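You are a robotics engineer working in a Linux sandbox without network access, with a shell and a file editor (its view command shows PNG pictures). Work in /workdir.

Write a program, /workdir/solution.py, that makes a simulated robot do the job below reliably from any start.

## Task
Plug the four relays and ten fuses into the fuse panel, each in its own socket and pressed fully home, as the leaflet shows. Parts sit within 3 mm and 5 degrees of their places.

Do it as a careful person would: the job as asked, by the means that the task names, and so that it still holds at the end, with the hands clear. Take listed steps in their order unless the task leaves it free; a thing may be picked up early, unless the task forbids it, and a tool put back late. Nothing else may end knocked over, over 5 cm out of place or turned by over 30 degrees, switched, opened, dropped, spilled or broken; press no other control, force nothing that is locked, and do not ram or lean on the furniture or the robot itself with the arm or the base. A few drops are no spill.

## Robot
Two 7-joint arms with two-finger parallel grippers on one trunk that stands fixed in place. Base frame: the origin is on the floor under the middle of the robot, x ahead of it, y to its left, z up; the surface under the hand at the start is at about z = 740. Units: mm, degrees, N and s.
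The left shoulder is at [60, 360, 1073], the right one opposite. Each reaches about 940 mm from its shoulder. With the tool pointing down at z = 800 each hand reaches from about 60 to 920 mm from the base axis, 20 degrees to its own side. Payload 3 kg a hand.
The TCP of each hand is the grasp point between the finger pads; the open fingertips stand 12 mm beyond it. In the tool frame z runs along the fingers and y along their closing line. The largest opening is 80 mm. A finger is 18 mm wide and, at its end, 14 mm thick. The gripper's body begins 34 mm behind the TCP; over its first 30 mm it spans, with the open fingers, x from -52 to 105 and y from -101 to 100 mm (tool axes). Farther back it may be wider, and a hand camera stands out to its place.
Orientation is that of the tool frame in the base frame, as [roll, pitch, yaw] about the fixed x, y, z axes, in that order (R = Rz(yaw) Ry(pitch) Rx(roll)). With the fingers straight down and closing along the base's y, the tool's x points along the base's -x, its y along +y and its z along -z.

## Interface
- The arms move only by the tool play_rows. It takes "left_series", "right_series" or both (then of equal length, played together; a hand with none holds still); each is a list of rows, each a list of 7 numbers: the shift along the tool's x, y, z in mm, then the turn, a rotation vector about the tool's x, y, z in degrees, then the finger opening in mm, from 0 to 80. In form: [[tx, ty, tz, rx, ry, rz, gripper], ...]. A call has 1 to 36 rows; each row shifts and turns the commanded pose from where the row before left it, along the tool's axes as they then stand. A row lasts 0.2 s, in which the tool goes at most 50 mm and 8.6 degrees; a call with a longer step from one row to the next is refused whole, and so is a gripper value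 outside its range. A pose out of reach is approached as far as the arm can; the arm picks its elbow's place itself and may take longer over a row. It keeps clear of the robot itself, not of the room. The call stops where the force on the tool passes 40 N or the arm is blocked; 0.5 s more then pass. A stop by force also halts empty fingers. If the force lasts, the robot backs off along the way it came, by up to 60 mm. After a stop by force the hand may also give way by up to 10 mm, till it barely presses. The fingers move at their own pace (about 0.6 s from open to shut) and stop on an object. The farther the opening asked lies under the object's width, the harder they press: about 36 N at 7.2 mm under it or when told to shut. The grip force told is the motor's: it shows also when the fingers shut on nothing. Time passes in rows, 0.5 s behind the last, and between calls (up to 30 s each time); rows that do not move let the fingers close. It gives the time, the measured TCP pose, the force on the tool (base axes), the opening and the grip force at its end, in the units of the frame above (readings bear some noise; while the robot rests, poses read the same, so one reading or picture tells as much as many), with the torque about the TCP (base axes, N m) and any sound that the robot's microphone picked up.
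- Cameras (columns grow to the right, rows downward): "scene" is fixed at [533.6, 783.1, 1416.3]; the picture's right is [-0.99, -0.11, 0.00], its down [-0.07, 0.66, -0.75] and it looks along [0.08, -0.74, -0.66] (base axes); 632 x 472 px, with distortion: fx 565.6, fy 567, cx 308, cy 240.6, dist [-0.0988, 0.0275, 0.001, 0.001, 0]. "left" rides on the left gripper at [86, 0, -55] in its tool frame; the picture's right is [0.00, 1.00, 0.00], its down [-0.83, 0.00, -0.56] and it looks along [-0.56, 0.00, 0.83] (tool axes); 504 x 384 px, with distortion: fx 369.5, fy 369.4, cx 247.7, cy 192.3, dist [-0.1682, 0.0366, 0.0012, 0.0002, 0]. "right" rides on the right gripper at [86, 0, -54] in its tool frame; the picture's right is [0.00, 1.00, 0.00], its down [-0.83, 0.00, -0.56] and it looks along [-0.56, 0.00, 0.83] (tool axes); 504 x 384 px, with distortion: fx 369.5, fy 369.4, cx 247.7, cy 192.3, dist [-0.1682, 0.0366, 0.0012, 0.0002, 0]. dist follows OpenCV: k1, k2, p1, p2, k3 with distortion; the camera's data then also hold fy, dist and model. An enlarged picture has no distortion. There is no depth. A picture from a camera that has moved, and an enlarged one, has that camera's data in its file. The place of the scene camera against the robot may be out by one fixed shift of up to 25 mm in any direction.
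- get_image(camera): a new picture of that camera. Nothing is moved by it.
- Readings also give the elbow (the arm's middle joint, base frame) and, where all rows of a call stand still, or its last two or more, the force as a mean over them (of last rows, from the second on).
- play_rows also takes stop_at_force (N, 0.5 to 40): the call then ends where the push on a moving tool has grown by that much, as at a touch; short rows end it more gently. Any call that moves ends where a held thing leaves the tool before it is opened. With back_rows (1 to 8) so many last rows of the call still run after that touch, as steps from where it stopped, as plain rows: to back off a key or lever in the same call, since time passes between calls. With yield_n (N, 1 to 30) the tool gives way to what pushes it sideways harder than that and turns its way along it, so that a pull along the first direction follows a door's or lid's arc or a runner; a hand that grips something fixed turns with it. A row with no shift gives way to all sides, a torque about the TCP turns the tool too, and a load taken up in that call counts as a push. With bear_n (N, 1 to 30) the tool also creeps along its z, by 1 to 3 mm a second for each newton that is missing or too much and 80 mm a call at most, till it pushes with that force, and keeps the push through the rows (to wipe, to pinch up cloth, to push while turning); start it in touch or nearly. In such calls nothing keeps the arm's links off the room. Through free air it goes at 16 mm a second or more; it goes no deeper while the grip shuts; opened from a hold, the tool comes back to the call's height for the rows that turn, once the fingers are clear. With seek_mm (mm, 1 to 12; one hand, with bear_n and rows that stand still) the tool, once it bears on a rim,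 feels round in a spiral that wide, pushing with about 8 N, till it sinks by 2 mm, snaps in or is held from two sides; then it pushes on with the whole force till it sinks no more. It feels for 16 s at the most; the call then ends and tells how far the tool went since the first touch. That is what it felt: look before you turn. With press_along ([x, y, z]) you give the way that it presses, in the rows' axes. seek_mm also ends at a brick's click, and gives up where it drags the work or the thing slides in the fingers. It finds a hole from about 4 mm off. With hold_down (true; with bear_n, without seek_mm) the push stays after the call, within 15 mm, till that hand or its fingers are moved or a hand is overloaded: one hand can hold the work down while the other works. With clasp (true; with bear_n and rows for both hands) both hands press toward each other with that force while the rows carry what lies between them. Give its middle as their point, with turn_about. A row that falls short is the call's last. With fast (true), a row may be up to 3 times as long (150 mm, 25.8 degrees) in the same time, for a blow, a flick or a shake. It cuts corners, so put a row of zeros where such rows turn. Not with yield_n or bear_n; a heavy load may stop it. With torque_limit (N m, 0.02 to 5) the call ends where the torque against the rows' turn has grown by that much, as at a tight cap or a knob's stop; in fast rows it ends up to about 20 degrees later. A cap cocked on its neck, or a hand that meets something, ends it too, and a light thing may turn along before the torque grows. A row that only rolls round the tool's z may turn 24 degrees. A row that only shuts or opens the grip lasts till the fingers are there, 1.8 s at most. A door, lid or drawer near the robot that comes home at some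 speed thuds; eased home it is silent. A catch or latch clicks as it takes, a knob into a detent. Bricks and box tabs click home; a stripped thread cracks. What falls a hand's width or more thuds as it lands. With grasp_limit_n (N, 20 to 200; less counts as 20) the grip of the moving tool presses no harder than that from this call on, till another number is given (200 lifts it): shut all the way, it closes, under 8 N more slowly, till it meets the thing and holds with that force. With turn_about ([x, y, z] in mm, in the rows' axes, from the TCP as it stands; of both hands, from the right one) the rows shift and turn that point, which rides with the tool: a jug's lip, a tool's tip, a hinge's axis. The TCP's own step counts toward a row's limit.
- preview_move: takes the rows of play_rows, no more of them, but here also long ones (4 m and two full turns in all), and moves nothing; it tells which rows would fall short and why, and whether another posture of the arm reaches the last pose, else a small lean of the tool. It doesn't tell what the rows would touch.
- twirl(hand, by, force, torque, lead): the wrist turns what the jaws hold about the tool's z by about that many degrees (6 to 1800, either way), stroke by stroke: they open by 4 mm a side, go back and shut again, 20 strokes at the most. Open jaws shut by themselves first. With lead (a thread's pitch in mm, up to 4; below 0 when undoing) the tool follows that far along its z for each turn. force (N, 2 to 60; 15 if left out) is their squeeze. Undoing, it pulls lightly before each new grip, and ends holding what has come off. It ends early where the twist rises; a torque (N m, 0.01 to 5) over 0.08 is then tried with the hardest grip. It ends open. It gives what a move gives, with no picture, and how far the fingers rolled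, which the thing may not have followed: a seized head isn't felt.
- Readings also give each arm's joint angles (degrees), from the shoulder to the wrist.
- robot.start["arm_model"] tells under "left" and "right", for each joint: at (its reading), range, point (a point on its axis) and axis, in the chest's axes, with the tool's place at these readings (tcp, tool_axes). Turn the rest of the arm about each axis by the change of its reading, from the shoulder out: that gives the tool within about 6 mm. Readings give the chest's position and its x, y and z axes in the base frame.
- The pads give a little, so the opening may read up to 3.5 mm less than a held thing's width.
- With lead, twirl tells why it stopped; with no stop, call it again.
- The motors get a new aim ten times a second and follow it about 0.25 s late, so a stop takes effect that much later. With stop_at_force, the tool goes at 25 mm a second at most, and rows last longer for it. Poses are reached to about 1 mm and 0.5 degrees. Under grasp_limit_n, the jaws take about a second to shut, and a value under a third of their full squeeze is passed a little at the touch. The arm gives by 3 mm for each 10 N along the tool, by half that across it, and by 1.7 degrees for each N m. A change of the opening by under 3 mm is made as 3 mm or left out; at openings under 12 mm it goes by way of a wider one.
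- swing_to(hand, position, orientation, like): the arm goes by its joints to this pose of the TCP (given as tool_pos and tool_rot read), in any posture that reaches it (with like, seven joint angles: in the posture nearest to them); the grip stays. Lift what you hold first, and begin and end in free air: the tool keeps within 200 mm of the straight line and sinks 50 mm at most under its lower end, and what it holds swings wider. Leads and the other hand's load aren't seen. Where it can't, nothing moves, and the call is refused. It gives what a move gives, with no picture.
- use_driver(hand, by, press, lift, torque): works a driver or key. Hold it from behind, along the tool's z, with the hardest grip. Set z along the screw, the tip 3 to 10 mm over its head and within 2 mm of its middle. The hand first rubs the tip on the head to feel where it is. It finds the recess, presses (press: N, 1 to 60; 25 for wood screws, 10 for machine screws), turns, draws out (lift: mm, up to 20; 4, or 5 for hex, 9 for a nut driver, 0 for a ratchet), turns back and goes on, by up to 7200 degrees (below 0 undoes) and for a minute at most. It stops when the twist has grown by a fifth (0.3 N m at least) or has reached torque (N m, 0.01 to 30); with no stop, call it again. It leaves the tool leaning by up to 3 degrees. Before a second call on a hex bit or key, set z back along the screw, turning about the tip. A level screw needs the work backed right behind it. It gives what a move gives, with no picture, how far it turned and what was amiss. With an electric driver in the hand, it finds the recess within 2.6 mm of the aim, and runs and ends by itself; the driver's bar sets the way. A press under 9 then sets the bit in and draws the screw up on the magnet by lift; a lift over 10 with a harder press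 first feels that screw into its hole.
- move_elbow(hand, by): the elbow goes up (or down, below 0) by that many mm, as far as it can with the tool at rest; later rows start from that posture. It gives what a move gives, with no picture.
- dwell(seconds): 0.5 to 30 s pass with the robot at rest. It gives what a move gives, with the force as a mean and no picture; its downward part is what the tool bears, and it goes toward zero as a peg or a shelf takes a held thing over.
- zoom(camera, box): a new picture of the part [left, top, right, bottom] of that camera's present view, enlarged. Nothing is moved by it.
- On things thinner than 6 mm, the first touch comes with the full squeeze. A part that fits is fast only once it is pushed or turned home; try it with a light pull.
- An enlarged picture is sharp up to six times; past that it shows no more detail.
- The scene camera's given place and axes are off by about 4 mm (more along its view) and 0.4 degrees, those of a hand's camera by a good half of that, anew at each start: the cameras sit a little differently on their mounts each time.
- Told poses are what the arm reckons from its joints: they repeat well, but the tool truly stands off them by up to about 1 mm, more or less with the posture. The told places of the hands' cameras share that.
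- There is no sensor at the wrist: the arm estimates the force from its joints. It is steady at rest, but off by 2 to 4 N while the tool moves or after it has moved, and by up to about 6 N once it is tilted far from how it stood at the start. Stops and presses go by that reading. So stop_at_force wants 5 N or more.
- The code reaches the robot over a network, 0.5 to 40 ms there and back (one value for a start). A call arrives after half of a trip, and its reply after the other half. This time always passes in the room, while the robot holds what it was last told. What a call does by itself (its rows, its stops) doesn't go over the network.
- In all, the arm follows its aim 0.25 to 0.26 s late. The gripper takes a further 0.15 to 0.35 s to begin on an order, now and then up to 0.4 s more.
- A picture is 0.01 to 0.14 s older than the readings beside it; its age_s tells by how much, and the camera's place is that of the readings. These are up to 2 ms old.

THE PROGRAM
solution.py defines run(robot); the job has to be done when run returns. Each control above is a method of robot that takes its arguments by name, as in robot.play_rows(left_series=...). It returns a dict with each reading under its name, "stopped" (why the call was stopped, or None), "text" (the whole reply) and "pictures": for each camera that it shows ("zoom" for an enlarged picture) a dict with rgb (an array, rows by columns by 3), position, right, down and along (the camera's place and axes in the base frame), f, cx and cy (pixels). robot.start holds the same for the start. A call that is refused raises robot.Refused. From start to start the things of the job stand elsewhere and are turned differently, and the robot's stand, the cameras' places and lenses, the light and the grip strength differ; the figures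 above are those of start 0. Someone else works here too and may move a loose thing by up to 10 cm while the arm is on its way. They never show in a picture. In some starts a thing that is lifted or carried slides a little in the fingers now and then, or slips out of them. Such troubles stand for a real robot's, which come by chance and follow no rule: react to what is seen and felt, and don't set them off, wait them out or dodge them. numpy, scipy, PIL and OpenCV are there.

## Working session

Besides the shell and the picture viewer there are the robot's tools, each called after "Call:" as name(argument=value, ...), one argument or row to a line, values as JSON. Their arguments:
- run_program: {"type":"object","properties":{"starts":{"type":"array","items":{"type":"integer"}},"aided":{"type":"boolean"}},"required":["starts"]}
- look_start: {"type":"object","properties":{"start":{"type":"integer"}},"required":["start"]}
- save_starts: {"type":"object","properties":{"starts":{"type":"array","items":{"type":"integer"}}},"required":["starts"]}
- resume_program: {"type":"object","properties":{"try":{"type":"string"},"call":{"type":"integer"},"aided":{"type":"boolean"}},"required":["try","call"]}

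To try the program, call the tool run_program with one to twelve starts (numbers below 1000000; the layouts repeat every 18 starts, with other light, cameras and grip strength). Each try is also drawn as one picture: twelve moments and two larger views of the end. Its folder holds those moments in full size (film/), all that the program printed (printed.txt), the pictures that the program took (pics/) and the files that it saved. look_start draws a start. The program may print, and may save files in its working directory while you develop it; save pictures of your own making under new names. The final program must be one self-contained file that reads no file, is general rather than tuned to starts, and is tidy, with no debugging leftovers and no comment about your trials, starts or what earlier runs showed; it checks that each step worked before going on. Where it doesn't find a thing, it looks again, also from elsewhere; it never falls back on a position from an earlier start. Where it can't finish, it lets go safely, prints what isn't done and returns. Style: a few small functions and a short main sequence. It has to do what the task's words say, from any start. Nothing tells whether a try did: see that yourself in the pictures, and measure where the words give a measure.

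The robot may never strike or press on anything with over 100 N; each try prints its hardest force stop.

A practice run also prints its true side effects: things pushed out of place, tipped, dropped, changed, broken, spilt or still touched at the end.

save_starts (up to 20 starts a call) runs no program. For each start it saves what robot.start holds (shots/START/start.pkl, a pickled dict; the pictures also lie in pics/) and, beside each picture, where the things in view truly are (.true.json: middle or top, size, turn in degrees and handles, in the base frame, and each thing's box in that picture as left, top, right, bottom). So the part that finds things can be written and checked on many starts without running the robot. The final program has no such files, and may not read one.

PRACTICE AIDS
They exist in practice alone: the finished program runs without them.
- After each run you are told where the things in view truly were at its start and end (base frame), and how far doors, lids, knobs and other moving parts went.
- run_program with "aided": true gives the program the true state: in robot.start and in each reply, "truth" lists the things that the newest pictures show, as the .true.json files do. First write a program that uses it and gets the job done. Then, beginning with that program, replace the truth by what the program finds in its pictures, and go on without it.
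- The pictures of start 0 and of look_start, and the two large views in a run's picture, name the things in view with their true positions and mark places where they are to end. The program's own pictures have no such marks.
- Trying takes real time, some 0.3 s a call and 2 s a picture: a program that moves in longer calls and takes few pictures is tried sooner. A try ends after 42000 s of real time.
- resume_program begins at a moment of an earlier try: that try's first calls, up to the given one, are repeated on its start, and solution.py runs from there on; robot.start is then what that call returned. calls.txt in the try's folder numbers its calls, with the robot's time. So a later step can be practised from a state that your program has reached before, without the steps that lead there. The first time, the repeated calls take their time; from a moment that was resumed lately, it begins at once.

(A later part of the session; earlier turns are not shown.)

```bash
cd /workdir; cat src/g_plan.py src/h_bench.py
```

```text
# ---------------------------------------------------------------- planning a part's way

Grasps = namedtuple("Grasps", "tools holds widths plays kinds costs")
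Plan = namedtuple("Plan", "arm tool hold width play goal")
TIP_GAP = 0.7
TILTS = np.arange(-50, 90, 10)
SLIDES_AND_TILTS = np.array([shift(x) @ turn(y=tilt) @ shift(z=-3) for x in np.arange(-15, 16, 1.5) for tilt in TILTS])


def near(boxes, point, reach):
    return [b for b in boxes if gap(point, [b]) < reach]


def sinking(tools):
    """The direction across the closing line that points down most."""
    return unit(tools[..., :3, 1] * tools[..., 2:3, 1] - UP)


def moved(tools, by):
    tools = tools.copy()
    tools[..., :3, 3] += by
    return tools


def tip_level(tools, opening):
    """The height of the fingertips' lowest corner."""
    return tools[..., 2, 3] + 12 * tools[..., 2, 2] - np.abs(tools[..., 2, :2]) @ [9, opening / 2 + 14.5]


def covered(tools, points, margin):
    """For each tool pose, the share of the points that lie between the pads, by a margin."""
    local = (points - tools[:, None, :3, 3]) @ tools[:, :3, :3]
    return np.clip(9.5 - margin - np.abs(local[..., ::2] - [0, 3]), 0, 1).prod(2).mean(1)


def pad_grasps(shape, pose, axis, sign, askew):
    """Tool poses that close about along one axis of a part: with the width, their tilts and how well the pads hold."""
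    size = np.array([shape.width, shape.thickness, shape.height])
    width = size[axis] + shape.pin * (axis == 2)
    level = shift(*apply(pose, shape.middle - UP * (width - size[axis]) / 2))
    level[:3, 1] = turn(z=askew)[:3, :3] @ pose[:3, axis] * sign
    level[:3, 2] = sinking(level)
    level[:3, 0] = np.cross(level[:3, 1], level[:3, 2])
    tools = level @ SLIDES_AND_TILTS
    short = np.maximum(lowest(shape, pose) + TIP_GAP - tip_level(tools, width + 6), 0) / -level[2, 2]
    tools = np.vstack([moved(tools, -level[:3, 2] * (short[:, None] + rise)) for rise in (0, 1.5, 3, 6)])
    face = [np.linspace(0.5 - long / 2, long / 2 - 0.5, 9) if k != axis else [0] for k, long in enumerate(size)]
    area = covered(tools, apply(pose, shape.middle + list(itertools.product(*face))), 0) * size.prod() / size[axis]
    firm = area / min(0.7 * shape.height * shape.thickness, 220)
    if axis == 2:
        tips = [b.pose[:3, 3] + b.half * [t, t, -1] for b in shape.pins for t in np.linspace(-1, 1, 5)]
        firm = np.minimum(firm, 1.3 * covered(tools, apply(pose, tips), 1))
    return tools, width, np.resize(TILTS, len(tools)), firm


def finger_room(tools, widths, plays, boxes):
    """How far the fingers, shut or open by their play, stay from the boxes just before they are at each pose."""
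    least = np.full(len(tools), 2.6)
    for side, out, back in itertools.product((-1, 1), (widths / 2, widths / 2 + plays), (2, 12)):
        finger = moved(tools, tools[:, :3, 1] * side * np.reshape(out, (-1, 1)) - sinking(tools) * back)
        least = np.minimum(least, room(finger, FINGER * [1, side, 1, 1], boxes))
    return least


def grasps(shape, pose, boxes, askews, shunned=()):
    """The grasps of a part that keep the hand off the boxes, the best first. A part that lies askew turns as the fingers shut."""
    found = []
    for axis, sign, askew in itertools.product(np.flatnonzero(np.abs(pose[2, :3]) < 0.6), (1, -1), askews):
        tools, width, tilts, firm = pad_grasps(shape, pose, axis, sign, askew)
        holds = inv(tools) @ turned(pose, shape.middle, askew * UP)
        left = firm > 0.35
        for tool in shunned:
            left &= norm((tools - tool)[:, :3] * [1, 1, 1, 0.02], axis=(1, 2)) > 0.4
        left[left] = room(tools[left], HAND, near(boxes, pose[:3, 3], 200)) > 2
        weak = 3 * np.maximum(1 - firm, 0) - 0.1 * firm + (0, shape is not RELAY, 1.5)[axis] + abs(askew) / 10
        for slack in (4.5, 2.5):
            numbers, play = np.flatnonzero(left), slack + 9 * np.sin(np.radians(abs(askew)))
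            free = finger_room(tools[left], width, play, near(boxes, pose[:3, 3], 90))
            found += [(tools[k], holds[k], width, play, 1000 * (2 * axis + (sign > 0)) + tilts[k], weak[k] + 1.5 * (2.6 - f) + (slack < 4))
                      for k, f in zip(numbers, free) if f > 0.9]
            left[left] = free < 2.6
    return Grasps(*map(np.array, zip(*sorted(found, key=lambda grasp: grasp[-1])))) if found else None


def stages(shape, panel, boxes):
    """Poses along the panel's front edge, head outward, where a level hand has room to take the part again."""
    found = []
    for y in np.arange(-98, 99, 14):
        pose = panel @ shift(PANEL_EDGE + 5 + shape.height, y, shape.thickness / 2) @ turn(y=-90)
        level = panel @ hand_pose((PANEL_EDGE + 5, y, max(12, shape.thickness / 2)), 180, 80)
        corners = apply(pose, list(itertools.product((0, 9), np.linspace(-1, 1, 9) * shape.width / 2, (0, -shape.pin))))
        if gap(corners + 2 * UP, boxes).min() > 1.9:
            cramped = room(np.array([level, moved(level, [-50, 0, 15])]), HAND, boxes).min() < 5
            found += [(pose @ turn(z=roll), 4 * cramped + abs(y + 56) / 100 + 4 * (shape is RELAY and roll != 90))
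                      for roll in ((0, 90, 180, 270) if shape is RELAY else (90, 270))]
    return found


def open_spot(panel, boxes):
    """The point of the table in front of the panel that is farthest from everything."""
    spots = apply(panel, level_grid(np.array([-190, 0, -PANEL_HEIGHT]), 120, 10)[8:-8].reshape(-1, 3))
    return spots[np.minimum(gap(spots, [b for b in boxes if b.half.max() < 200]), 90 - norm(spots - spots.mean(0), axis=1) / 20).argmax()]


def firsts(kinds, wanted):
    """The numbers of the first wanted item of each kind."""
    return np.flatnonzero(wanted)[np.unique(kinds[wanted], return_index=True)[1]]


def pairings(options, goals, boxes, suits):
    """For each kind of grasp, the best grasp and goal that fit together: (cost, the grasp's number, goal)."""
    pairs = {}
    for goal, cost in goals:
        ends = goal @ inv(options.holds)
        numbers = firsts(options.kinds, suits(ends))
        numbers = numbers[room(ends[numbers], HAND, near(boxes, goal[:3, 3], 200)) > 2.5]
        free = finger_room(ends[numbers], options.widths[numbers], 2.5, near(boxes, goal[:3, 3], 90))
        for k in numbers[free > 1]:
            slant = np.arccos(np.clip(-np.array([options.tools[k, 2, 2], ends[k, 2, 2]]), -1, 1))
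            pair = cost + options.costs[k] + 0.5 * slant[0] + 2 * slant[1] + goal[2, 2] * max(ends[k, 1, 0], 0), k, goal
            key = options.kinds[k], ends[k, 0, 0] + ends[k, 1, 0] > 0
            pairs[key] = min(pairs.get(key, pair), pair, key=lambda p: p[0])
    return sorted(pairs.values(), key=lambda p: p[0])


def reachable(arms, options, pairs, boxes):
    """The cheapest of the pairs that an arm can carry out; the first arm is liked best."""
    for first in range(0, len(pairs), 24):
        costs, numbers, goals = map(np.array, zip(*pairs[first:first + 24]))
        used, back = np.unique(numbers, return_inverse=True)
        tools = np.vstack([goals @ inv(options.holds[numbers]), options.tools[used]])
        strains = np.array([arm.postures(tools, boxes)[1] for arm in arms])
        totals = costs + strains[:, :len(costs)] + strains[:, len(costs):][:, back] + [[0], [0.7]]
        if np.isfinite(totals).any():
            arm, best = np.unravel_index(totals.argmin(), totals.shape)
            k = numbers[best]
            return Plan(arms[arm], options.tools[k], options.holds[k], options.widths[k], options.plays[k], goals[best])


def plan_way(arms, part, pose, panel, boxes, shunned):
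    """How to take a part to its socket with its pins in the camera's sight, or else to the panel's edge, or else into the open."""
    options = grasps(part.shape, pose, boxes, (0,), shunned)
    if options is None or options.costs[0] > 2.5:
        options = grasps(part.shape, pose, boxes, (0, -10, 10, -20, 20), shunned)
    if options is None:
        return None
    top, spot = panel[2, 3], open_spot(panel, boxes)
    sockets = [(panel @ part.socket @ turn(z=angle), 0) for angle in part.shape.turns]
    rests = lying(part.shape)[:-1] + lying(part.shape, 30)[:-2] + lying(part.shape, -30)[:-2]
    rests = [(shift(*spot) @ turn(z=yaw) @ rest, 8 * rest[2, 2] ** 2 + 4 * abs(rest[2, 0])) for rest in rests for yaw in range(0, 360, 60)]
    for goals, suits in (
            (sockets, lambda ends: (ends[:, 2, 2] < -0.9) & (ends[:, 2, 0] < 0.1) & (tip_level(ends, 30) > top + 2)),
            (stages(part.shape, panel, boxes), lambda ends: (ends[:, 2, 2] < -0.08) & (tip_level(ends, 30) > top)),
            (rests, lambda ends: (ends[:, 2, 2] < -0.3) & (tip_level(ends, 30) > spot[2] - 1))):
        plan = reachable(arms, options, pairings(options, goals, boxes, suits), boxes)
        if plan:
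            return plan


def pressers(arm, top, opening, boxes):
    """The poses that the arm can reach with one fingertip on a point, and how little each is liked."""
    leans = [np.eye(4)] + [turn(*turn(z=way)[:3, 0] * angle) for way in range(0, 360, 45) for angle in (6, 12, 20, 35)]
    tools, dislike = [], []
    for lean, yaw, side in itertools.product(leans, range(0, 360, 15), (-1, 1)):
        tool = shift(*top) @ lean @ hand_pose((0, 0, 0), yaw, 0)
        low = np.clip(-15 * tool[2, :2], -1, 1) * [8, 6]
        for spot in [low] if low.any() else itertools.product((0, -6, 6), (0, -7, 4)):
            tools.append(tool @ shift(-spot[0], -spot[1] - side * (opening / 2 + 7), -12))
            dislike.append(3 * norm(tool[2, :2]) + norm(spot) / 15)
    tools = np.array(tools)
    stretch = norm(tools[:, :3, 3] - 220 * tools[:, :3, 2] - arm.chain.points[1], axis=1)
    blocked = room(tools, np.vstack([HAND, finger_balls(opening)]), near(boxes, top, 200)) < 1.5
    dislike = np.where(blocked, np.inf, dislike + np.maximum(stretch - 780, 0) / 8)
    best = np.argsort(dislike)[:120]
    dislike = dislike[best] + arm.postures(tools[best], boxes)[1] / 2
    return tools[best][np.isfinite(dislike)], dislike[np.isfinite(dislike)]


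def plan_drag(arms, shape, pose, boxes, shunned):
    """How to draw a part to where it has room, with a fingertip on top of it: the arm, its opening, its pose, and the way."""
    middle, points = apply(pose, shape.middle), apply(pose, shape.edges[:, :3])
    arm, nearby = min(arms, key=lambda arm: norm(middle - arm.chain.points[1])), near(boxes, middle, 250)
    standing = [b for b in nearby if b.pose[2, 3] + np.abs(b.pose[2, :3]) @ b.half > points[:, 2].min() + 2]
    ways = np.array([turn(z=angle)[:3, 0] * far for angle in range(0, 360, 15) for far in (40, 80)])
    scrape = gap(points[::5] + np.linspace(0.1, 1, 10)[:, None, None, None] * ways[:, None], standing).min((0, 2))
    costs = (np.maximum(min(gap(points[::5], standing).min(), 2) - scrape, 0) - np.minimum(gap(middle + ways, standing), 60) / 20
             + np.maximum(norm(middle + ways - arm.chain.points[1], axis=1) - 800, 0) / 10
             + sum(3.0 * (norm((middle + ways - tool[:3, 3])[:, :2], axis=1) < 25) for tool in shunned))
    drags = []
    for opening in (0, 80):
        tools, dislike = pressers(arm, np.r_[middle[:2], points[:, 2].max()], opening, boxes)
        balls, found = np.vstack([HAND, finger_balls(opening)]), 0
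        for cost, way in sorted(zip(costs, ways), key=lambda pair: pair[0]):
            free = np.min([room(moved(tools, way * t), balls, nearby) for t in np.linspace(0, 1, 5)], 0)
            totals = dislike + np.where(free > 1, 3 / np.maximum(free, 1), np.inf) + opening / 80
            if np.isfinite(totals).any():
                after, found = grasps(shape, moved(pose, way), boxes, (0,)), found + 1
                drags.append((cost + totals.min() + min(after.costs[0] if after else 4, 4), opening, tools[totals.argmin()], way))
            if found == 4:
                break
    if not drags:
        raise Lost("no hand gets at it")
    return arm, *min(drags, key=lambda drag: drag[0])[1:]


# ---------------------------------------------------------------- what is known of the table

class Bench:
    """The panel's pose, the boxes that stay, the parts' poses, and the two arms, of which only the first is at work."""

    def __init__(self, robot):
        self.arms = [Arm(robot, "right"), Arm(robot, "left")]
        self.panel, self.fixed, self.poses, self.home = None, [], {}, set()
        self.shades, self.shunned = {}, []

    def place(self, panel, others):
        self.panel, self.fixed = panel, placed(panel, HOUSING + PLATE + CABLE + TABLE + WALLS) + others

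    def loose(self):
        return [part for part in PARTS if part.name in self.poses and part.name not in self.home]

    def missing(self):
        return [part for part in PARTS if part.name not in self.poses]

    def part_boxes(self, but=None):
        others = [part for part in PARTS if part is not but and part.name in self.poses]
        return [b for part in others for b in placed(self.poses[part.name], part.shape.boxes)]

    def boxes(self, but=None):
        """All that is in the way, except for one part."""
        return self.fixed + self.part_boxes(but)

    def use(self, arm):
        if arm is not self.arms[0]:
            self.arms[0].travel(HOME, self.boxes())
            self.arms.reverse()
        return arm

    def park(self):
        for arm in self.arms:
            with suppress(Trouble):
                arm.travel(HOME, self.boxes())

    def arm_for(self, point):
        """Bring in the arm that is to look at a point: the one on its side, unless only the other one sees well."""
        def merit(arm):
            stretch = max(norm(point - arm.chain.points[1]) - 880, 0)
            return arm.side * point[1] + 60 * (arm is self.arms[0]) - 1000 * arm.dazzled - 10 * stretch
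        return self.use(max(self.arms, key=merit))

    def ground(self, points):
        """The points, each put on the highest level top that is under it."""
        levels = np.full(points.shape[:-1], self.panel[2, 3] - PANEL_HEIGHT)
        for b in self.fixed:
            top = b.pose[2, 3] + b.half[2]
            if b.half[:2].min() > 30 and top < self.panel[2, 3] + 1:
                over = (np.abs((points - b.pose[:3, 3]) @ b.pose[:3, :2]) < b.half[:2]).all(-1)
                levels = np.maximum(levels, top * over)
        return np.concatenate([points[..., :2], levels[..., None]], -1)


def settled(shape, pose, boxes):
    """A pose that is nearly level, set exactly level on what is under it."""
    axis = np.abs(pose[2, :3]).argmax()
    if abs(pose[2, axis]) < 0.997:
        return pose
    pose = turned(pose, shape.middle, np.degrees(np.cross(pose[:3, axis] * np.sign(pose[2, axis]), UP)))
    under = near(boxes, apply(pose, shape.middle), shape.radius)
    tops = np.array([b.pose[2, 3] + b.half[2] for b in under] + [0.0]) - lowest(shape, pose)
    drop = tops[np.abs(tops).argmin()]
    return shift(z=drop) @ pose if abs(drop) < 3 else pose
```

```bash
cd /workdir; cat src/i_find.py
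```

```text
# ---------------------------------------------------------------- finding things

# Where the left camera looks (panel x and y, distance, yaw, lean); the right one looks at the mirror image.
WIDE_SIGHTS = [(-170, 130, 380, 0, 18), (-170, 370, 380, 0, 18), (100, 370, 380, 0, 18), (110, 130, 380, 0, 12),
               (90, 20, 300, -170, 30)]
NEAR_SIGHTS = [(-90, 70, 270, 0, 6), (0, 170, 270, -90, 12), (95, 80, 270, -150, 18), (0, 50, 270, -30, 30),
               (-220, 250, 380, -60, 6), (170, 280, 380, -60, 6), (0, 480, 380, 0, 30)]


def sightings(bench, sights, side):
    """The first arm's views of one side of the table."""
    arm, views = bench.arms[0], []
    for x, y, distance, yaw, lean in sights:
        with suppress(Trouble):
            point = apply(bench.panel, [x, side * y, -PANEL_HEIGHT])
            turns = np.array([0, -20, 20] if side == arm.side else range(-180, 180, 30))
            arm.view_from_above(point, distance, bench.boxes(), side * (yaw + turns), lean)
            views.append(arm.look())
    return views


def tour(bench, sights):
    """Both arms' views of their sides of the table; an arm also looks at the other side if the camera there is dazzled."""
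    views = []
    for arm, other in (bench.arms[:], bench.arms[::-1]):
        bench.use(arm)
        for side in [arm.side] + [other.side] * other.dazzled:
            views += sightings(bench, sights, side)
    return views


def two_views(bench, point, distance, span):
    """A view of a point from above and one from aslant."""
    arm = bench.arm_for(point)
    arm.view_from_above(point, distance, bench.boxes())
    first = arm.look(point, span)
    arm.view_from_above(point, distance, bench.boxes(), liked=-3, unlike=first)
    return [first, arm.look(point, span)]


def table_grid(panel, height):
    return level_grid(apply(panel, [0, 0, height - PANEL_HEIGHT]), 570, 2)[115:-115]


def overview(views, grid, colours, blockers):
    """For each colour, how much the grid's points look like it in the views that see them; and how many views do."""
    total, count = np.zeros((len(colours), *grid.shape[:2])), np.zeros(grid.shape[:2])
    for view in views:
        pixels = view.project(grid)
        seen = view.inside(pixels)
        seen[seen] = view.sees(grid[seen], blockers)
        weight = seen * (1 - 0.95 * sample(view.burnt, pixels))
        total += weight * np.array([sample(likeness(view, colour), pixels) for colour in colours])
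        count += weight
    return total / np.maximum(count, 0.01), count


def white_patch(views, grid, patch, border, turn_limit, blockers):
    """The pose on a grid of a white patch, given as a box, that has no other white within a border box."""
    cells = level_grid(np.zeros(3), 2 * int(border.half.max() * 0.65), 2)
    inner = np.clip(0.5 - gap(cells, [patch]) / 2, 0, 1)
    outer = (gap(cells, [border]) < 0) - inner
    pattern = inner - outer * inner.sum() / outer.sum()
    (white,), count = overview(views, grid, ["white"], blockers)
    score, pose = best_places((white - 0.7) * (count > 0), grid, pattern, np.arange(-turn_limit, turn_limit + 1), 1)[0]
    log('white', score)
    if score < 0.35:
        raise Trouble("the leaflet or a holder is not seen")
    return pose


def furniture(views, panel):
    """The boxes of the leaflet, found by the white margin along its foot, and of the two empty holders."""
    margin, border = box((0, 9), (-210, 210), (-9, 9)), box((-9, 9), (-230, 230), (-9, 9))
    boxes = placed(white_patch(views, table_grid(panel, 0), margin, border, 30, placed(panel, HOUSING)) @ shift(-2), LEAFLET)
    for holder in HOLDERS:
        patch, border = (Box(np.eye(4), holder.half + more) for more in (0, 12))
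        top = white_patch(views, table_grid(panel, 18), patch, border, 45, [Box(b.pose, b.half + 8) for b in boxes])
        boxes += placed(top @ shift(z=-18), [Box(holder.pose, holder.half + [2.5, 2.5, 0])])
    return boxes


def family(part):
    return part.colour if part.colour in HUES else "plain"


def patches(image, grid, least):
    """The middles of an image's patches of at least so many cells, the largest first."""
    strong = cv2.morphologyEx(np.uint8(image > 0.3), cv2.MORPH_OPEN, np.ones((2, 2)))
    count, labels = cv2.connectedComponents(cv2.dilate(strong, np.ones((2, 2))))
    weights = sorted((image * strong * (labels == k) for k in range(1, count)), key=np.sum, reverse=True)
    return [np.tensordot(w, grid, 2) / w.sum() for w in weights if w.sum() > least]


def spots(bench, views):
    """For each colour, the places that show it where nothing known lies. Black and grey show on wood, or by hiding print."""
    colours, table = sorted({part.colour for part in PARTS} & set(HUES)), table_grid(bench.panel, 3.5)
    grid, known = bench.ground(table) + 7 * UP, [Box(b.pose, b.half + 3) for b in bench.boxes()]
    blockers = bench.fixed + known[len(bench.fixed):]
    images = dict(zip(colours, overview(views, grid, colours, blockers)[0]))
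    bright = np.max([image for colour, image in images.items() if colour != "brown"], 0)
    apart = cv2.dilate(bright, np.ones((5, 5))) < 0.4
    found = {colour: patches(image * (apart if colour == "brown" else image == bright), grid, 3) for colour, image in images.items()}
    found["plain"] = patches(overview(views, table, ["plain"], known)[0][0] * apart, table, 12)
    marks = apply(bench.panel, PRINT + UP)
    covered = marks[overview(views, marks[None], ["blank"], blockers)[0][0, 0] > 0.3]
    crowds = norm(covered[:, None] - covered, axis=2) < 25
    if crowds.any() and crowds.sum(1).max() > 7:
        found["plain"].append(covered[crowds[crowds.sum(1).argmax()]].mean(0))
    return found


def body_points(shape, pose):
    steps = np.array(list(itertools.product(np.linspace(-0.35, 0.35, 5), repeat=3)))
    return apply(pose, shape.middle + steps * [shape.width, shape.thickness, shape.height])[None]


def tint(part, pose, views, blockers):
    """The share of a part's body that shows its colour in the views; None where they don't see it."""
    shares, count = overview(views, body_points(part.shape, pose), [family(part)], blockers)
    return shares[0][count > 0.5].mean() if (count > 0.5).mean() > 0.3 else None


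def inspect(bench, parts, point):
    """Look closely at a place, and give whichever of these parts lies there, with its pose noted."""
    foot, floor = bench.ground(point), bench.panel[2, 3] - PANEL_HEIGHT
    views, blockers = two_views(bench, foot + 6 * UP, 190, 90), near(bench.boxes(), foot, 200)
    (score, share, pose), part = max(((locate(part, views, foot, floor, blockers), part) for part in parts), key=lambda f: f[0][0])
    body, colour = body_points(part.shape, pose), tint(part, pose, views, blockers)
    shade, shared = np.median(sample(views[0].light, views[0].project(body))), (gap(body, bench.part_boxes()) < -1).mean()
    if part.colour in GREYS:
        part = min(parts, key=lambda relay: abs(shade - {"black": -0.6, "grey": 0.05}[relay.colour]))
    log("inspect", [p.name for p in parts], "->", part.name, apply(pose, part.shape.middle), pose[2, :3], score, share, colour, shade, apply(pose, part.shape.middle) - foot, shared)
    for view in views: note("inspect", part, view, pose=pose, panel=bench.panel, foot=foot, parts=[p.name for p in parts], blockers=[tuple(b) for b in blockers])
    if score < 0.6 or share < 0.55 or colour is not None and colour < 0.3 or shared > 0.15:
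        raise Trouble("it is not there")
    bench.poses[part.name], bench.shades[part.name] = settled(part.shape, pose, bench.fixed), shade
    return part


def sort_greys(bench):
    """Of the two colourless relays, the darker is the black one."""
    names = [part.name for part in bench.loose() if part.colour in GREYS]
    if len(names) == 2 and bench.shades["black relay"] > bench.shades["grey relay"]:
        log("swap greys")
        for known in (bench.poses, bench.shades):
            known.update(zip(names, [known[name] for name in names[::-1]]))


def survey(bench, views):
    """Forget the loose parts that the views show are gone, and look closely where they show a part that is not known."""
    sought = bench.missing()
    for part in bench.loose():
        colour = tint(part, bench.poses[part.name], views, bench.boxes(part))
        if colour is None or colour < 0.2:
            sought.append(part)
        if colour is not None and colour < 0.2:
            log("gone", part.name)
            del bench.poses[part.name]
    tried = []
    for _ in range(3):
        places = []
        for colour, points in spots(bench, views).items() if sought else ():
            fresh = [point for point in points if all(norm(point - old) > 8 for c, old in tried if c == colour)]
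            places += [(colour, point) for point in fresh[:sum(family(part) == colour for part in sought)]]
        for colour, point in sorted(places, key=lambda place: -bench.arms[0].side * place[1][1]):
            tried.append((colour, point))
            with suppress(Trouble):
                sought.remove(inspect(bench, [part for part in sought if family(part) == colour], point))
    sort_greys(bench)


def find(bench, part):
    """Seek a part where it was last, then round that place, then all over the table."""
    last = bench.poses.pop(part.name, None)
    if last is not None:
        point = bench.ground(apply(last, part.shape.middle))
        with suppress(Trouble):
            return inspect(bench, [part], point)
        with suppress(Trouble):
            survey(bench, two_views(bench, point, 340, 400))
    for sights in (WIDE_SIGHTS, NEAR_SIGHTS):
        if part.name not in bench.poses:
            survey(bench, tour(bench, sights))
    if part.name not in bench.poses:
        raise Lost("it is not found")


def first_look(bench):
    """The panel's rough pose, with the room round it and all that the leaflet may take up."""
    arm = bench.arms[0]
    bench.arms[1].swing(HOME)
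    for x, y in ((660, 20), (600, -100), (680, 140), (520, 40)):
        arm.go([arm.eye_on(np.array([x, y, 790.0]), 350, 0, lean) for lean in (12, 0)], [], np.array([0, 9]))
        pose, quality = find_panel(arm.look(), 790)
        log("first", untwist(pose), quality)
        if quality > 0.5:
            panel = shift(*pose[:3, 3]) @ turn(z=untwist(pose)[5])
            screen = placed(panel @ shift(140, 0, -PANEL_HEIGHT), [Box(LEAFLET[0].pose, np.array([4.0, 400, 150]))])
            bench.place(panel, screen)
            return
    raise Trouble("the panel is not found")


def colour_cast(bench, views):
    """How far the table's hue in the views is from that of wood."""
    grid, hues = table_grid(bench.panel, 1)[::5, ::5], [np.array([HUES["wood"]])]
    for view in views:
        pixels = view.project(grid)
        hues.append(sample(view.chroma, pixels)[view.sees(grid, bench.fixed) & (sample(view.clipped, pixels) == 0)])
    return np.median(np.vstack(hues), 0) - HUES["wood"]


def tune(bench):
    """Feel the panel's height with the first arm, and fit its camera's pose and colour cast."""
    arm, boxes = bench.arms[0], bench.boxes()
    arm.go([hand_pose(apply(bench.panel, [-30, arm.side * 30, 32]), 0, 0)], boxes)
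    arm.grip(20)
    if not arm.touch(moved(arm.aim, -40 * UP)):
        raise Trouble("the panel is not felt")
    panel = shift(z=arm.pose[2, 3] - 12 - bench.panel[2, 3]) @ bench.panel
    arm.opening, point, views = 80.0, apply(panel, [0, arm.side * 30, 0]), []
    arm.line(moved(arm.pose, 50 * UP))
    for yaw, lean in ((0, 18), (-70, 6), (70, 0)):
        arm.view_from_above(point, 210, boxes, arm.side * yaw * np.array([1, 0.7]), lean)
        views.append(arm.look(point, 170))
    arm.lens, bench.panel = calibrate(views, panel, find_fingers(arm.look(arm.pose[:3, 3], 110), arm.width), arm.lens)
    log("cal", untwist(arm.lens), untwist(bench.panel))
    views = sightings(bench, WIDE_SIGHTS, arm.side)
    arm.cast, arm.dazzled = arm.cast + colour_cast(bench, views), any(view.burnt.any() for view in views)
    log("cast", arm.cast, arm.dazzled, np.array([view.burnt.mean() for view in views]))


def take_stock(bench):
    """Find the panel, what stands round it, and the parts."""
    first_look(bench)
    for arm in list(bench.arms):
        bench.use(arm)
        tune(bench)
    views = tour(bench, WIDE_SIGHTS)
    for view in views: note("survey", PARTS[0], view, panel=bench.panel)
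    bench.place(bench.panel, furniture(views, bench.panel))
    log("furniture", *[untwist(b.pose)[[0, 1, 5]] for b in bench.fixed[-3:]])
    survey(bench, views)
```

```bash
cd /workdir; cat src/j_job.py src/x_full.py
```

```text
# ---------------------------------------------------------------- handling the parts

# Where the pins are tried in turn, along the tool's x and y.
SEARCH = [[(0.4, 0), (1.3, 0), (-0.5, 0)], [(0.4, 0), (0.4, 0.8), (0.4, -0.8)], [(0.9, 0), (2.1, 0), (-1.3, 0)]]


def check_grip(arm, plan):
    if not -4 < arm.width - plan.width < 2:
        log("  width", arm.width, plan.width)
        raise Trouble("it is not well between the fingers")


def second_look(bench, part, arm):
    """The pose of a part that is about to be grasped; where it is hidden from here, the known one."""
    pose = bench.poses[part.name]
    middle = apply(pose, part.shape.middle)
    view, boxes = arm.look(middle, 60), near(bench.boxes(part), middle, 150)
    if tint(part, pose, [view], boxes) is None:
        log("  blind")
        return pose
    seen, score = relocate(part, view, pose, boxes, 8, np.arange(-12, 13, 4)[:, None] * UP)
    seen, share = fit_part(part.shape, [view], seen, boxes, (1, 1, 0.05, 0.01, 0.01, 2), (1, 0.7, 0.5))
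    log("  moved", apply(seen, part.shape.middle) - middle, untwist(seen @ inv(pose))[5], score, share)
    note("pick", part, view, pose=seen, panel=bench.panel)
    if share < 0.55:
        raise Trouble("it is not where it was")
    return seen


def pick(bench, part, plan):
    """Grasp a part and lift it. A grasp that fails is shunned till the part has been lifted."""
    bench.shunned.append(plan.tool)
    arm, down = bench.use(plan.arm), sinking(plan.tool)
    log("pick", part.name, arm.hand, "lean", np.degrees(np.arccos(-plan.tool[2, 2])), "w", plan.width, plan.play, untwist(plan.tool)[:3])
    arm.approach(moved(plan.tool, -12 * down) @ shift(z=-45), plan.tool, bench.boxes())
    arm.grip(plan.width + 2 * plan.play)
    seen = second_look(bench, part, arm)
    tool, bench.poses[part.name] = seen @ inv(bench.poses[part.name]) @ plan.tool, seen
    low = tip_level(tool, plan.width) < lowest(part.shape, seen) + TIP_GAP + 0.6
    if not arm.line(moved(tool, -12 * down), moved(tool, -4 * down), step=5, stop_at_force=9):
        raise Trouble("the fingers met something")
    met = arm.touch(moved(tool, 3 * low * down))
    log(" touch", low, met, arm.pose[:3, 3] - tool[:3, 3], arm.pose[2, 3] - arm.aim[2, 3])
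    level = arm.pose[2, 3] if arm.pose[2, 3] > tool[2, 3] - 2 else tool[2, 3]
    if level > arm.aim[2, 3] + 0.8:
        arm.line(moved(arm.aim, (level - arm.aim[2, 3]) * UP))
    arm.grip(0)
    arm.hold = inv(arm.pose) @ tool @ plan.hold
    arm.hold[1, 3] = plan.hold[1, 3]
    log(" shut", arm.width, untwist(arm.hold)[:3])
    check_grip(arm, plan)
    bench.shunned.clear()
    arm.line(moved(arm.aim, -8 * down), moved(arm.aim, -45 * down), step=15)
    check_grip(arm, plan)


def let_go(arm):
    arm.hold = None
    arm.grip(arm.width + 6)
    arm.line(moved(arm.aim, 10 * UP), moved(arm.aim, 45 * UP))


def put(bench, part, plan):
    """Lay the held part down at the plan's goal."""
    arm, tool = plan.arm, plan.goal @ inv(plan.arm.hold)
    arm.approach(moved(tool, 35 * UP), tool, bench.boxes(part))
    check_grip(arm, plan)
    met = arm.touch(moved(tool, 7 * UP), 9, 5) or arm.touch(moved(tool, -3 * UP))
    log(" put", met, arm.pose[:3, 3] - tool[:3, 3], arm.width)
    bench.poses[part.name] = moved(plan.goal, (arm.pose - tool)[:3, 3] * [1, 1, 0])
    let_go(arm)


def check_roll(bench, part):
    """Look down on a relay that was just laid down, to be sure which way round its pins are."""
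    arm, pose, boxes = bench.arms[0], bench.poses[part.name], bench.boxes(part)
    pins = apply(pose, -5 * UP)
    arm.view_from_above(pins, 170, boxes)
    view = arm.look(apply(pose, 7 * UP), 75)
    rolls = [relocate(part, view, pose @ turn(z=roll), near(boxes, pins, 150), 4, np.outer((-4, 0, 4), UP)) for roll in (0, 90, 180, 270)]
    log(" roll", np.array([score for _, score in rolls]))
    bench.poses[part.name] = max(rolls, key=lambda found: found[1])[0]
    note("roll", part, view, pose=bench.poses[part.name], panel=bench.panel)


def sight(bench, part, arm, goal):
    """From a picture of the held part with its pins on the panel: renew its pose in the hand, and give the socket's pose."""
    shape, held, boxes = part.shape, arm.pose @ arm.hold, near(bench.boxes(part), goal[:3, 3], 150)
    tips = -shape.pin * UP
    view = arm.look(apply(held, tips / 2), 55)
    panel, printed, count = fit_panel(view, bench.panel, boxes + placed(held, shape.boxes), (0.7, 0.7, 0.2, 0.05, 0.05, 0.2), (1.2, 1, 0.8, 0.5))
    socket, closing = panel @ inv(bench.panel) @ goal, arm.pose[:3, 1]
    held = shift(z=-lowest(shape, inv(socket) @ held)) @ held
    tries = []
    for reach, tilts, slack in ((2, [0], 0.3), (6, range(-20, 21, 4), 3)):
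        seen, score = relocate(part, view, held, boxes, reach, np.outer(tilts, closing))
        seen = shift(z=-lowest(shape, inv(socket) @ seen)) @ seen
        seen, share = fit_part(shape, [view], seen, boxes, np.r_[1, 1, 0.03, 0.3 + slack * np.abs(closing)], (1, 0.7, 0.5, 0.3), tips)
        log(" sight", untwist(inv(bench.panel) @ panel)[:3], printed, count, "part", untwist(inv(arm.pose @ arm.hold) @ seen), score, share)
        tries.append((share - slack / 30, seen))
        if share > 0.8:
            break
    share, seen = max(tries, key=lambda found: found[0])
    note("sight", part, view, pose=seen, panel=panel, held=held, arm=arm.pose, panel0=bench.panel, goal=goal)
    if share < 0.4:
        raise Trouble("it has shifted in the fingers")
    arm.hold = inv(arm.pose) @ seen
    return socket


def bear_down(arm, tool, force):
    """Sink on the upright line of a tool pose till that force is met; True where something snaps home first.

    The arm gives by turning about its shoulder, so the aim is led toward the shoulder as the load grows."""
    out = tool[:3, 3] - arm.chain.points[1]
    slant = 0.72 * out[2] * out * [1, 1, 0] / (out[:2] @ out[:2])
    while arm.aim[2, 3] > tool[2, 3] - 25 and arm.pose[2, 3] > tool[2, 3] - 1.5:
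        sag = max(arm.pose[2, 3] - arm.aim[2, 3], 0)
        moving = arm.line(moved(tool, (arm.aim[2, 3] - 1.5 - tool[2, 3]) * UP + slant * min(sag + 0.8, 2 * sag)))
        log("   bear", (arm.pose - tool)[:3, 3], arm.pose[2, 3] - arm.aim[2, 3], arm.force, arm.heard)
        if "snap" in (arm.heard or ""):
            return True
        if not moving or arm.force[2] > force or norm((arm.pose - tool)[:2, 3]) > 2.5:
            break
    return False


def unload(arm, rise):
    arm.line(arm.pose, moved(arm.pose, rise * UP), step=5)


def feel_panel(bench, part, arm, goal):
    """Set the held part's pins down beside their slots and look: gives the socket's pose."""
    tool = goal @ inv(arm.hold)
    for aside in (-3.5, 4):
        beside = moved(tool, part.shape.pin * UP + aside * unit(tool[:3, 0] * [1, 1, 0]))
        if arm.touch(moved(beside, 7 * UP), 9, 5) or arm.touch(moved(beside, -5 * UP)):
            log(" ref", (arm.pose - beside)[:3, 3], arm.force)
            return sight(bench, part, arm, goal)
        arm.line(moved(beside, 7 * UP))
    raise Trouble("its pins do not meet the panel")


def probe(arm, part, socket, offset):
    """Try the held part's pins at one place and, if they enter, push on: whether it snapped home, and how far it stands proud."""
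    pin, tool = part.shape.pin, socket @ inv(arm.hold)
    tool = moved(tool, unit(tool[:3, :2].T * [1, 1, 0]).T @ offset)
    arm.line(moved(arm.aim, 2 * UP), moved(tool, (pin + 2) * UP), moved(tool, (pin + 1) * UP), step=3)
    home = bear_down(arm, tool, 12)
    log(" probe", offset, untwist(inv(socket) @ arm.pose @ arm.hold)[:2], "depth", tool[2, 3] + pin - arm.pose[2, 3], arm.force)
    home = home or arm.pose[2, 3] < tool[2, 3] + pin - 0.9 and bear_down(arm, tool, 32)
    log(" push", untwist(inv(socket) @ arm.pose @ arm.hold), arm.force, home, arm.width)
    return home, arm.pose[2, 3] - tool[2, 3] if norm((arm.pose - tool)[:2, 3]) < 2 else pin - 1


def plug(bench, part, plan):
    """Feel the held part's pins into their slots and push it in; True where it snapped home."""
    arm, pin, tool = plan.arm, part.shape.pin, plan.goal @ inv(plan.arm.hold)
    arm.approach(moved(tool, (pin + 30) * UP), tool, bench.boxes(part))
    for offsets in SEARCH:
        check_grip(arm, plan)
        socket = feel_panel(bench, part, arm, plan.goal)
        for offset in offsets:
            home, proud = probe(arm, part, socket, offset)
            if home or proud < 3:
                bench.poses[part.name] = socket
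                unload(arm, 0)
                let_go(arm)
                return home
            unload(arm, 3 if proud > pin - 0.9 else pin + 6)
            if proud < pin - 0.9:
                break
    raise Trouble("its pins do not find their slots")


def press(bench, part):
    """Press on a plugged part's head with shut fingertips, and feel whether it is home."""
    arm, socket = bench.arms[0], bench.poses[part.name]
    tool = hand_pose(apply(socket, (part.shape.height + 12) * UP), np.degrees(np.arctan2(-arm.aim[0, 1], arm.aim[1, 1])), 0)
    arm.grip(0)
    arm.line(moved(tool, (part.shape.pin + 8) * UP))
    arm.touch(moved(tool, -3 * UP))
    home = bear_down(arm, tool, 33) or -1.5 < arm.pose[2, 3] - tool[2, 3] < 0.6
    log(" press", arm.pose[2, 3] - tool[2, 3], arm.force, arm.heard)
    unload(arm, 50)
    if not home:
        raise Trouble("it is not home")


def drag(bench, part):
    """Draw a part that the fingers can't take toward the open table."""
    arm, opening, tool, way = plan_drag(bench.arms, part.shape, bench.poses[part.name], bench.boxes(part), bench.shunned)
    bench.shunned.append(tool)
    bench.use(arm).grip(opening)
    arm.approach(moved(tool, 45 * UP), tool, bench.boxes())
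    met = arm.touch(moved(tool, 6 * UP), 9, 5) or arm.touch(moved(tool, -4 * UP))
    log("drag", part.name, arm.hand, opening, untwist(tool), way, met, (arm.pose - tool)[:3, 3])
    arm.line(moved(arm.aim, -2 * UP), moved(arm.aim, way - 2 * UP), step=4, stop_at_force=20)
    log(" dragged", (arm.pose - tool)[:3, 3], arm.force, arm.stopped)
    bench.poses[part.name] = moved(bench.poses[part.name], (arm.pose - tool)[:3, 3] * [1, 1, 0])
    arm.line(moved(arm.aim, 50 * UP))


def set_down(bench, part):
    """Lay the held part on a free spot of the table, or else on what is under it."""
    arm, boxes = bench.arms[0], bench.boxes(part)
    above = open_spot(bench.panel, boxes) + 70 * UP
    tools = np.array([hand_pose(above, yaw, lean) for yaw in range(-90, 91, 45) for lean in (0, 25, 50)])
    with suppress(Trouble):
        arm.go(tools, boxes, 4 * np.abs((tools @ arm.hold)[:, 2, 2]))
    arm.touch(moved(arm.aim, (above[2] - 70 - arm.aim[2, 3]) * UP), 7, 3)
    bench.poses[part.name] = arm.pose @ arm.hold
    let_go(arm)


def recover(bench, part):
    """After trouble, rise and empty the hand."""
    arm = bench.arms[0]
    if arm.hold is not None:
        arm.grip(0)
        bench.poses[part.name] = arm.pose @ arm.hold
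        log(" recover", arm.width, bench.poses[part.name][:3, 3])
        arm.hold = arm.hold if arm.width > 1.5 else None
    arm.line(moved(arm.aim, 40 * UP), step=15)
    if arm.hold is not None:
        set_down(bench, part)


def advance(bench, part):
    """Take a part one step on its way: into the open, to the panel's edge, or home."""
    plan = plan_way(bench.arms, part, bench.poses[part.name], bench.panel, bench.boxes(part), bench.shunned)
    if plan is None or len(bench.shunned) % 4 == 3:
        drag(bench, part)
        return find(bench, part)
    pick(bench, part, plan)
    if plan.goal[2, 2] > 0.9:
        if not plug(bench, part, plan):
            press(bench, part)
        bench.home.add(part.name)
        note("done", part, plan.arm.look(plan.goal[:3, 3], 60), pose=plan.goal, panel=bench.panel)
        return
    put(bench, part, plan)
    if plan.goal[2, 3] < bench.panel[2, 3]:
        find(bench, part)
    elif part.shape is RELAY:
        check_roll(bench, part)


def fit_in(bench, part):
    """Get one part home. After each trouble it is sought afresh, and if trouble lasts, its surroundings too."""
    troubles, lost = 0, part.name not in bench.poses
    bench.shunned.clear()
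    for _ in range(14):
        if part.name in bench.home:
            return
        try:
            if lost:
                find(bench, part)
            if lost and troubles % 3 == 2:
                survey(bench, two_views(bench, bench.poses[part.name][:3, 3], 340, 400))
            lost = part.name not in bench.poses
            if not lost:
                advance(bench, part)
        except Lost as trouble:
            log("LOST", part.name, trouble)
            return
        except (Trouble, ValueError) as trouble:
            log("TROUBLE", part.name, trouble, '' if isinstance(trouble, Trouble) else 'CRASH' + traceback.format_exc())
            troubles, lost = troubles + 1, True
            attempt(recover, bench, part)


def review(bench):
    """Look at the panel: a part that doesn't show in its socket is not home after all."""
    arm = bench.arm_for(bench.panel[:3, 3])
    arm.view_from_above(bench.panel[:3, 3], 340, bench.boxes(), (0, -30, 30), 24)
    view = arm.look(bench.panel[:3, 3], 260)
    note("review", PARTS[0], view, panel=bench.panel)
    log("review", [round(tint(part, bench.poses[part.name], [view], bench.boxes(part)) or -1, 2) for part in PARTS if part.name in bench.home])
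    for part in PARTS:
        colour = tint(part, bench.poses[part.name], [view], bench.boxes(part)) if part.name in bench.home else None
        if colour is not None and colour < 0.15:
            log("UNHOME", part.name)
            bench.home.remove(part.name)
            del bench.poses[part.name]


def attempt(action, *arguments):
    """Try an action up to three times; True where it worked."""
    for _ in range(3):
        with suppress(Trouble):
            action(*arguments)
            return True
    return False

import pickle, time, traceback
NOTES=[]; CLOCK=[0]; LOG=open('log.txt','w')
def log(*a):
    print(int(CLOCK[0]),*[np.round(x,2) if isinstance(x,(float,np.ndarray,np.floating)) else x for x in a],file=LOG,flush=True)
def keep(v):
    d=dict(v.__dict__); [d.pop(k) for k in ('tone','chroma','light','burnt','clipped')]; d['fingers']=[tuple(b) for b in d['fingers']]; return d
_look=Arm.look
def look(self,*a):
    v=_look(self,*a); v.cast=self.cast; return v
Arm.look=look
_read=Arm.read
def read(self,r):
    CLOCK[0]=r['time']; _read(self,r)
    if self.stopped and 'touch' not in self.stopped and 'grown' not in self.stopped: log('    stop:',self.stopped[:90],self.force)
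Arm.read=read
def note(what,part,view,**k):
    NOTES.append((what,part.name,keep(view),k)); 
    if what!='survey': log('    note',len(NOTES)-1)
def run(robot):
    np.set_printoptions(precision=2,suppress=True,linewidth=200)
    bench=Bench(robot)
    try:
        if attempt(take_stock,bench):
          log('STOCK',[p.name for p in bench.missing()])
          for step in STEPS:
            for _ in range(2):
              if all(part.name in bench.home for part in step): break
              for part in step:
                if part.name in bench.home: continue
                fit_in(bench,part)
                log('RESULT',part.name,part.name in bench.home)
                pickle.dump(NOTES,open('notes.pkl','wb'))
              attempt(review,bench)
        else: bench.park()
    except Exception as e:
        log('CRASH',traceback.format_exc()); print('CRASH',repr(e))
    pickle.dump(NOTES,open('notes.pkl','wb'))
    print('undone',[p.name for p in PARTS if p.name not in bench.home])
```

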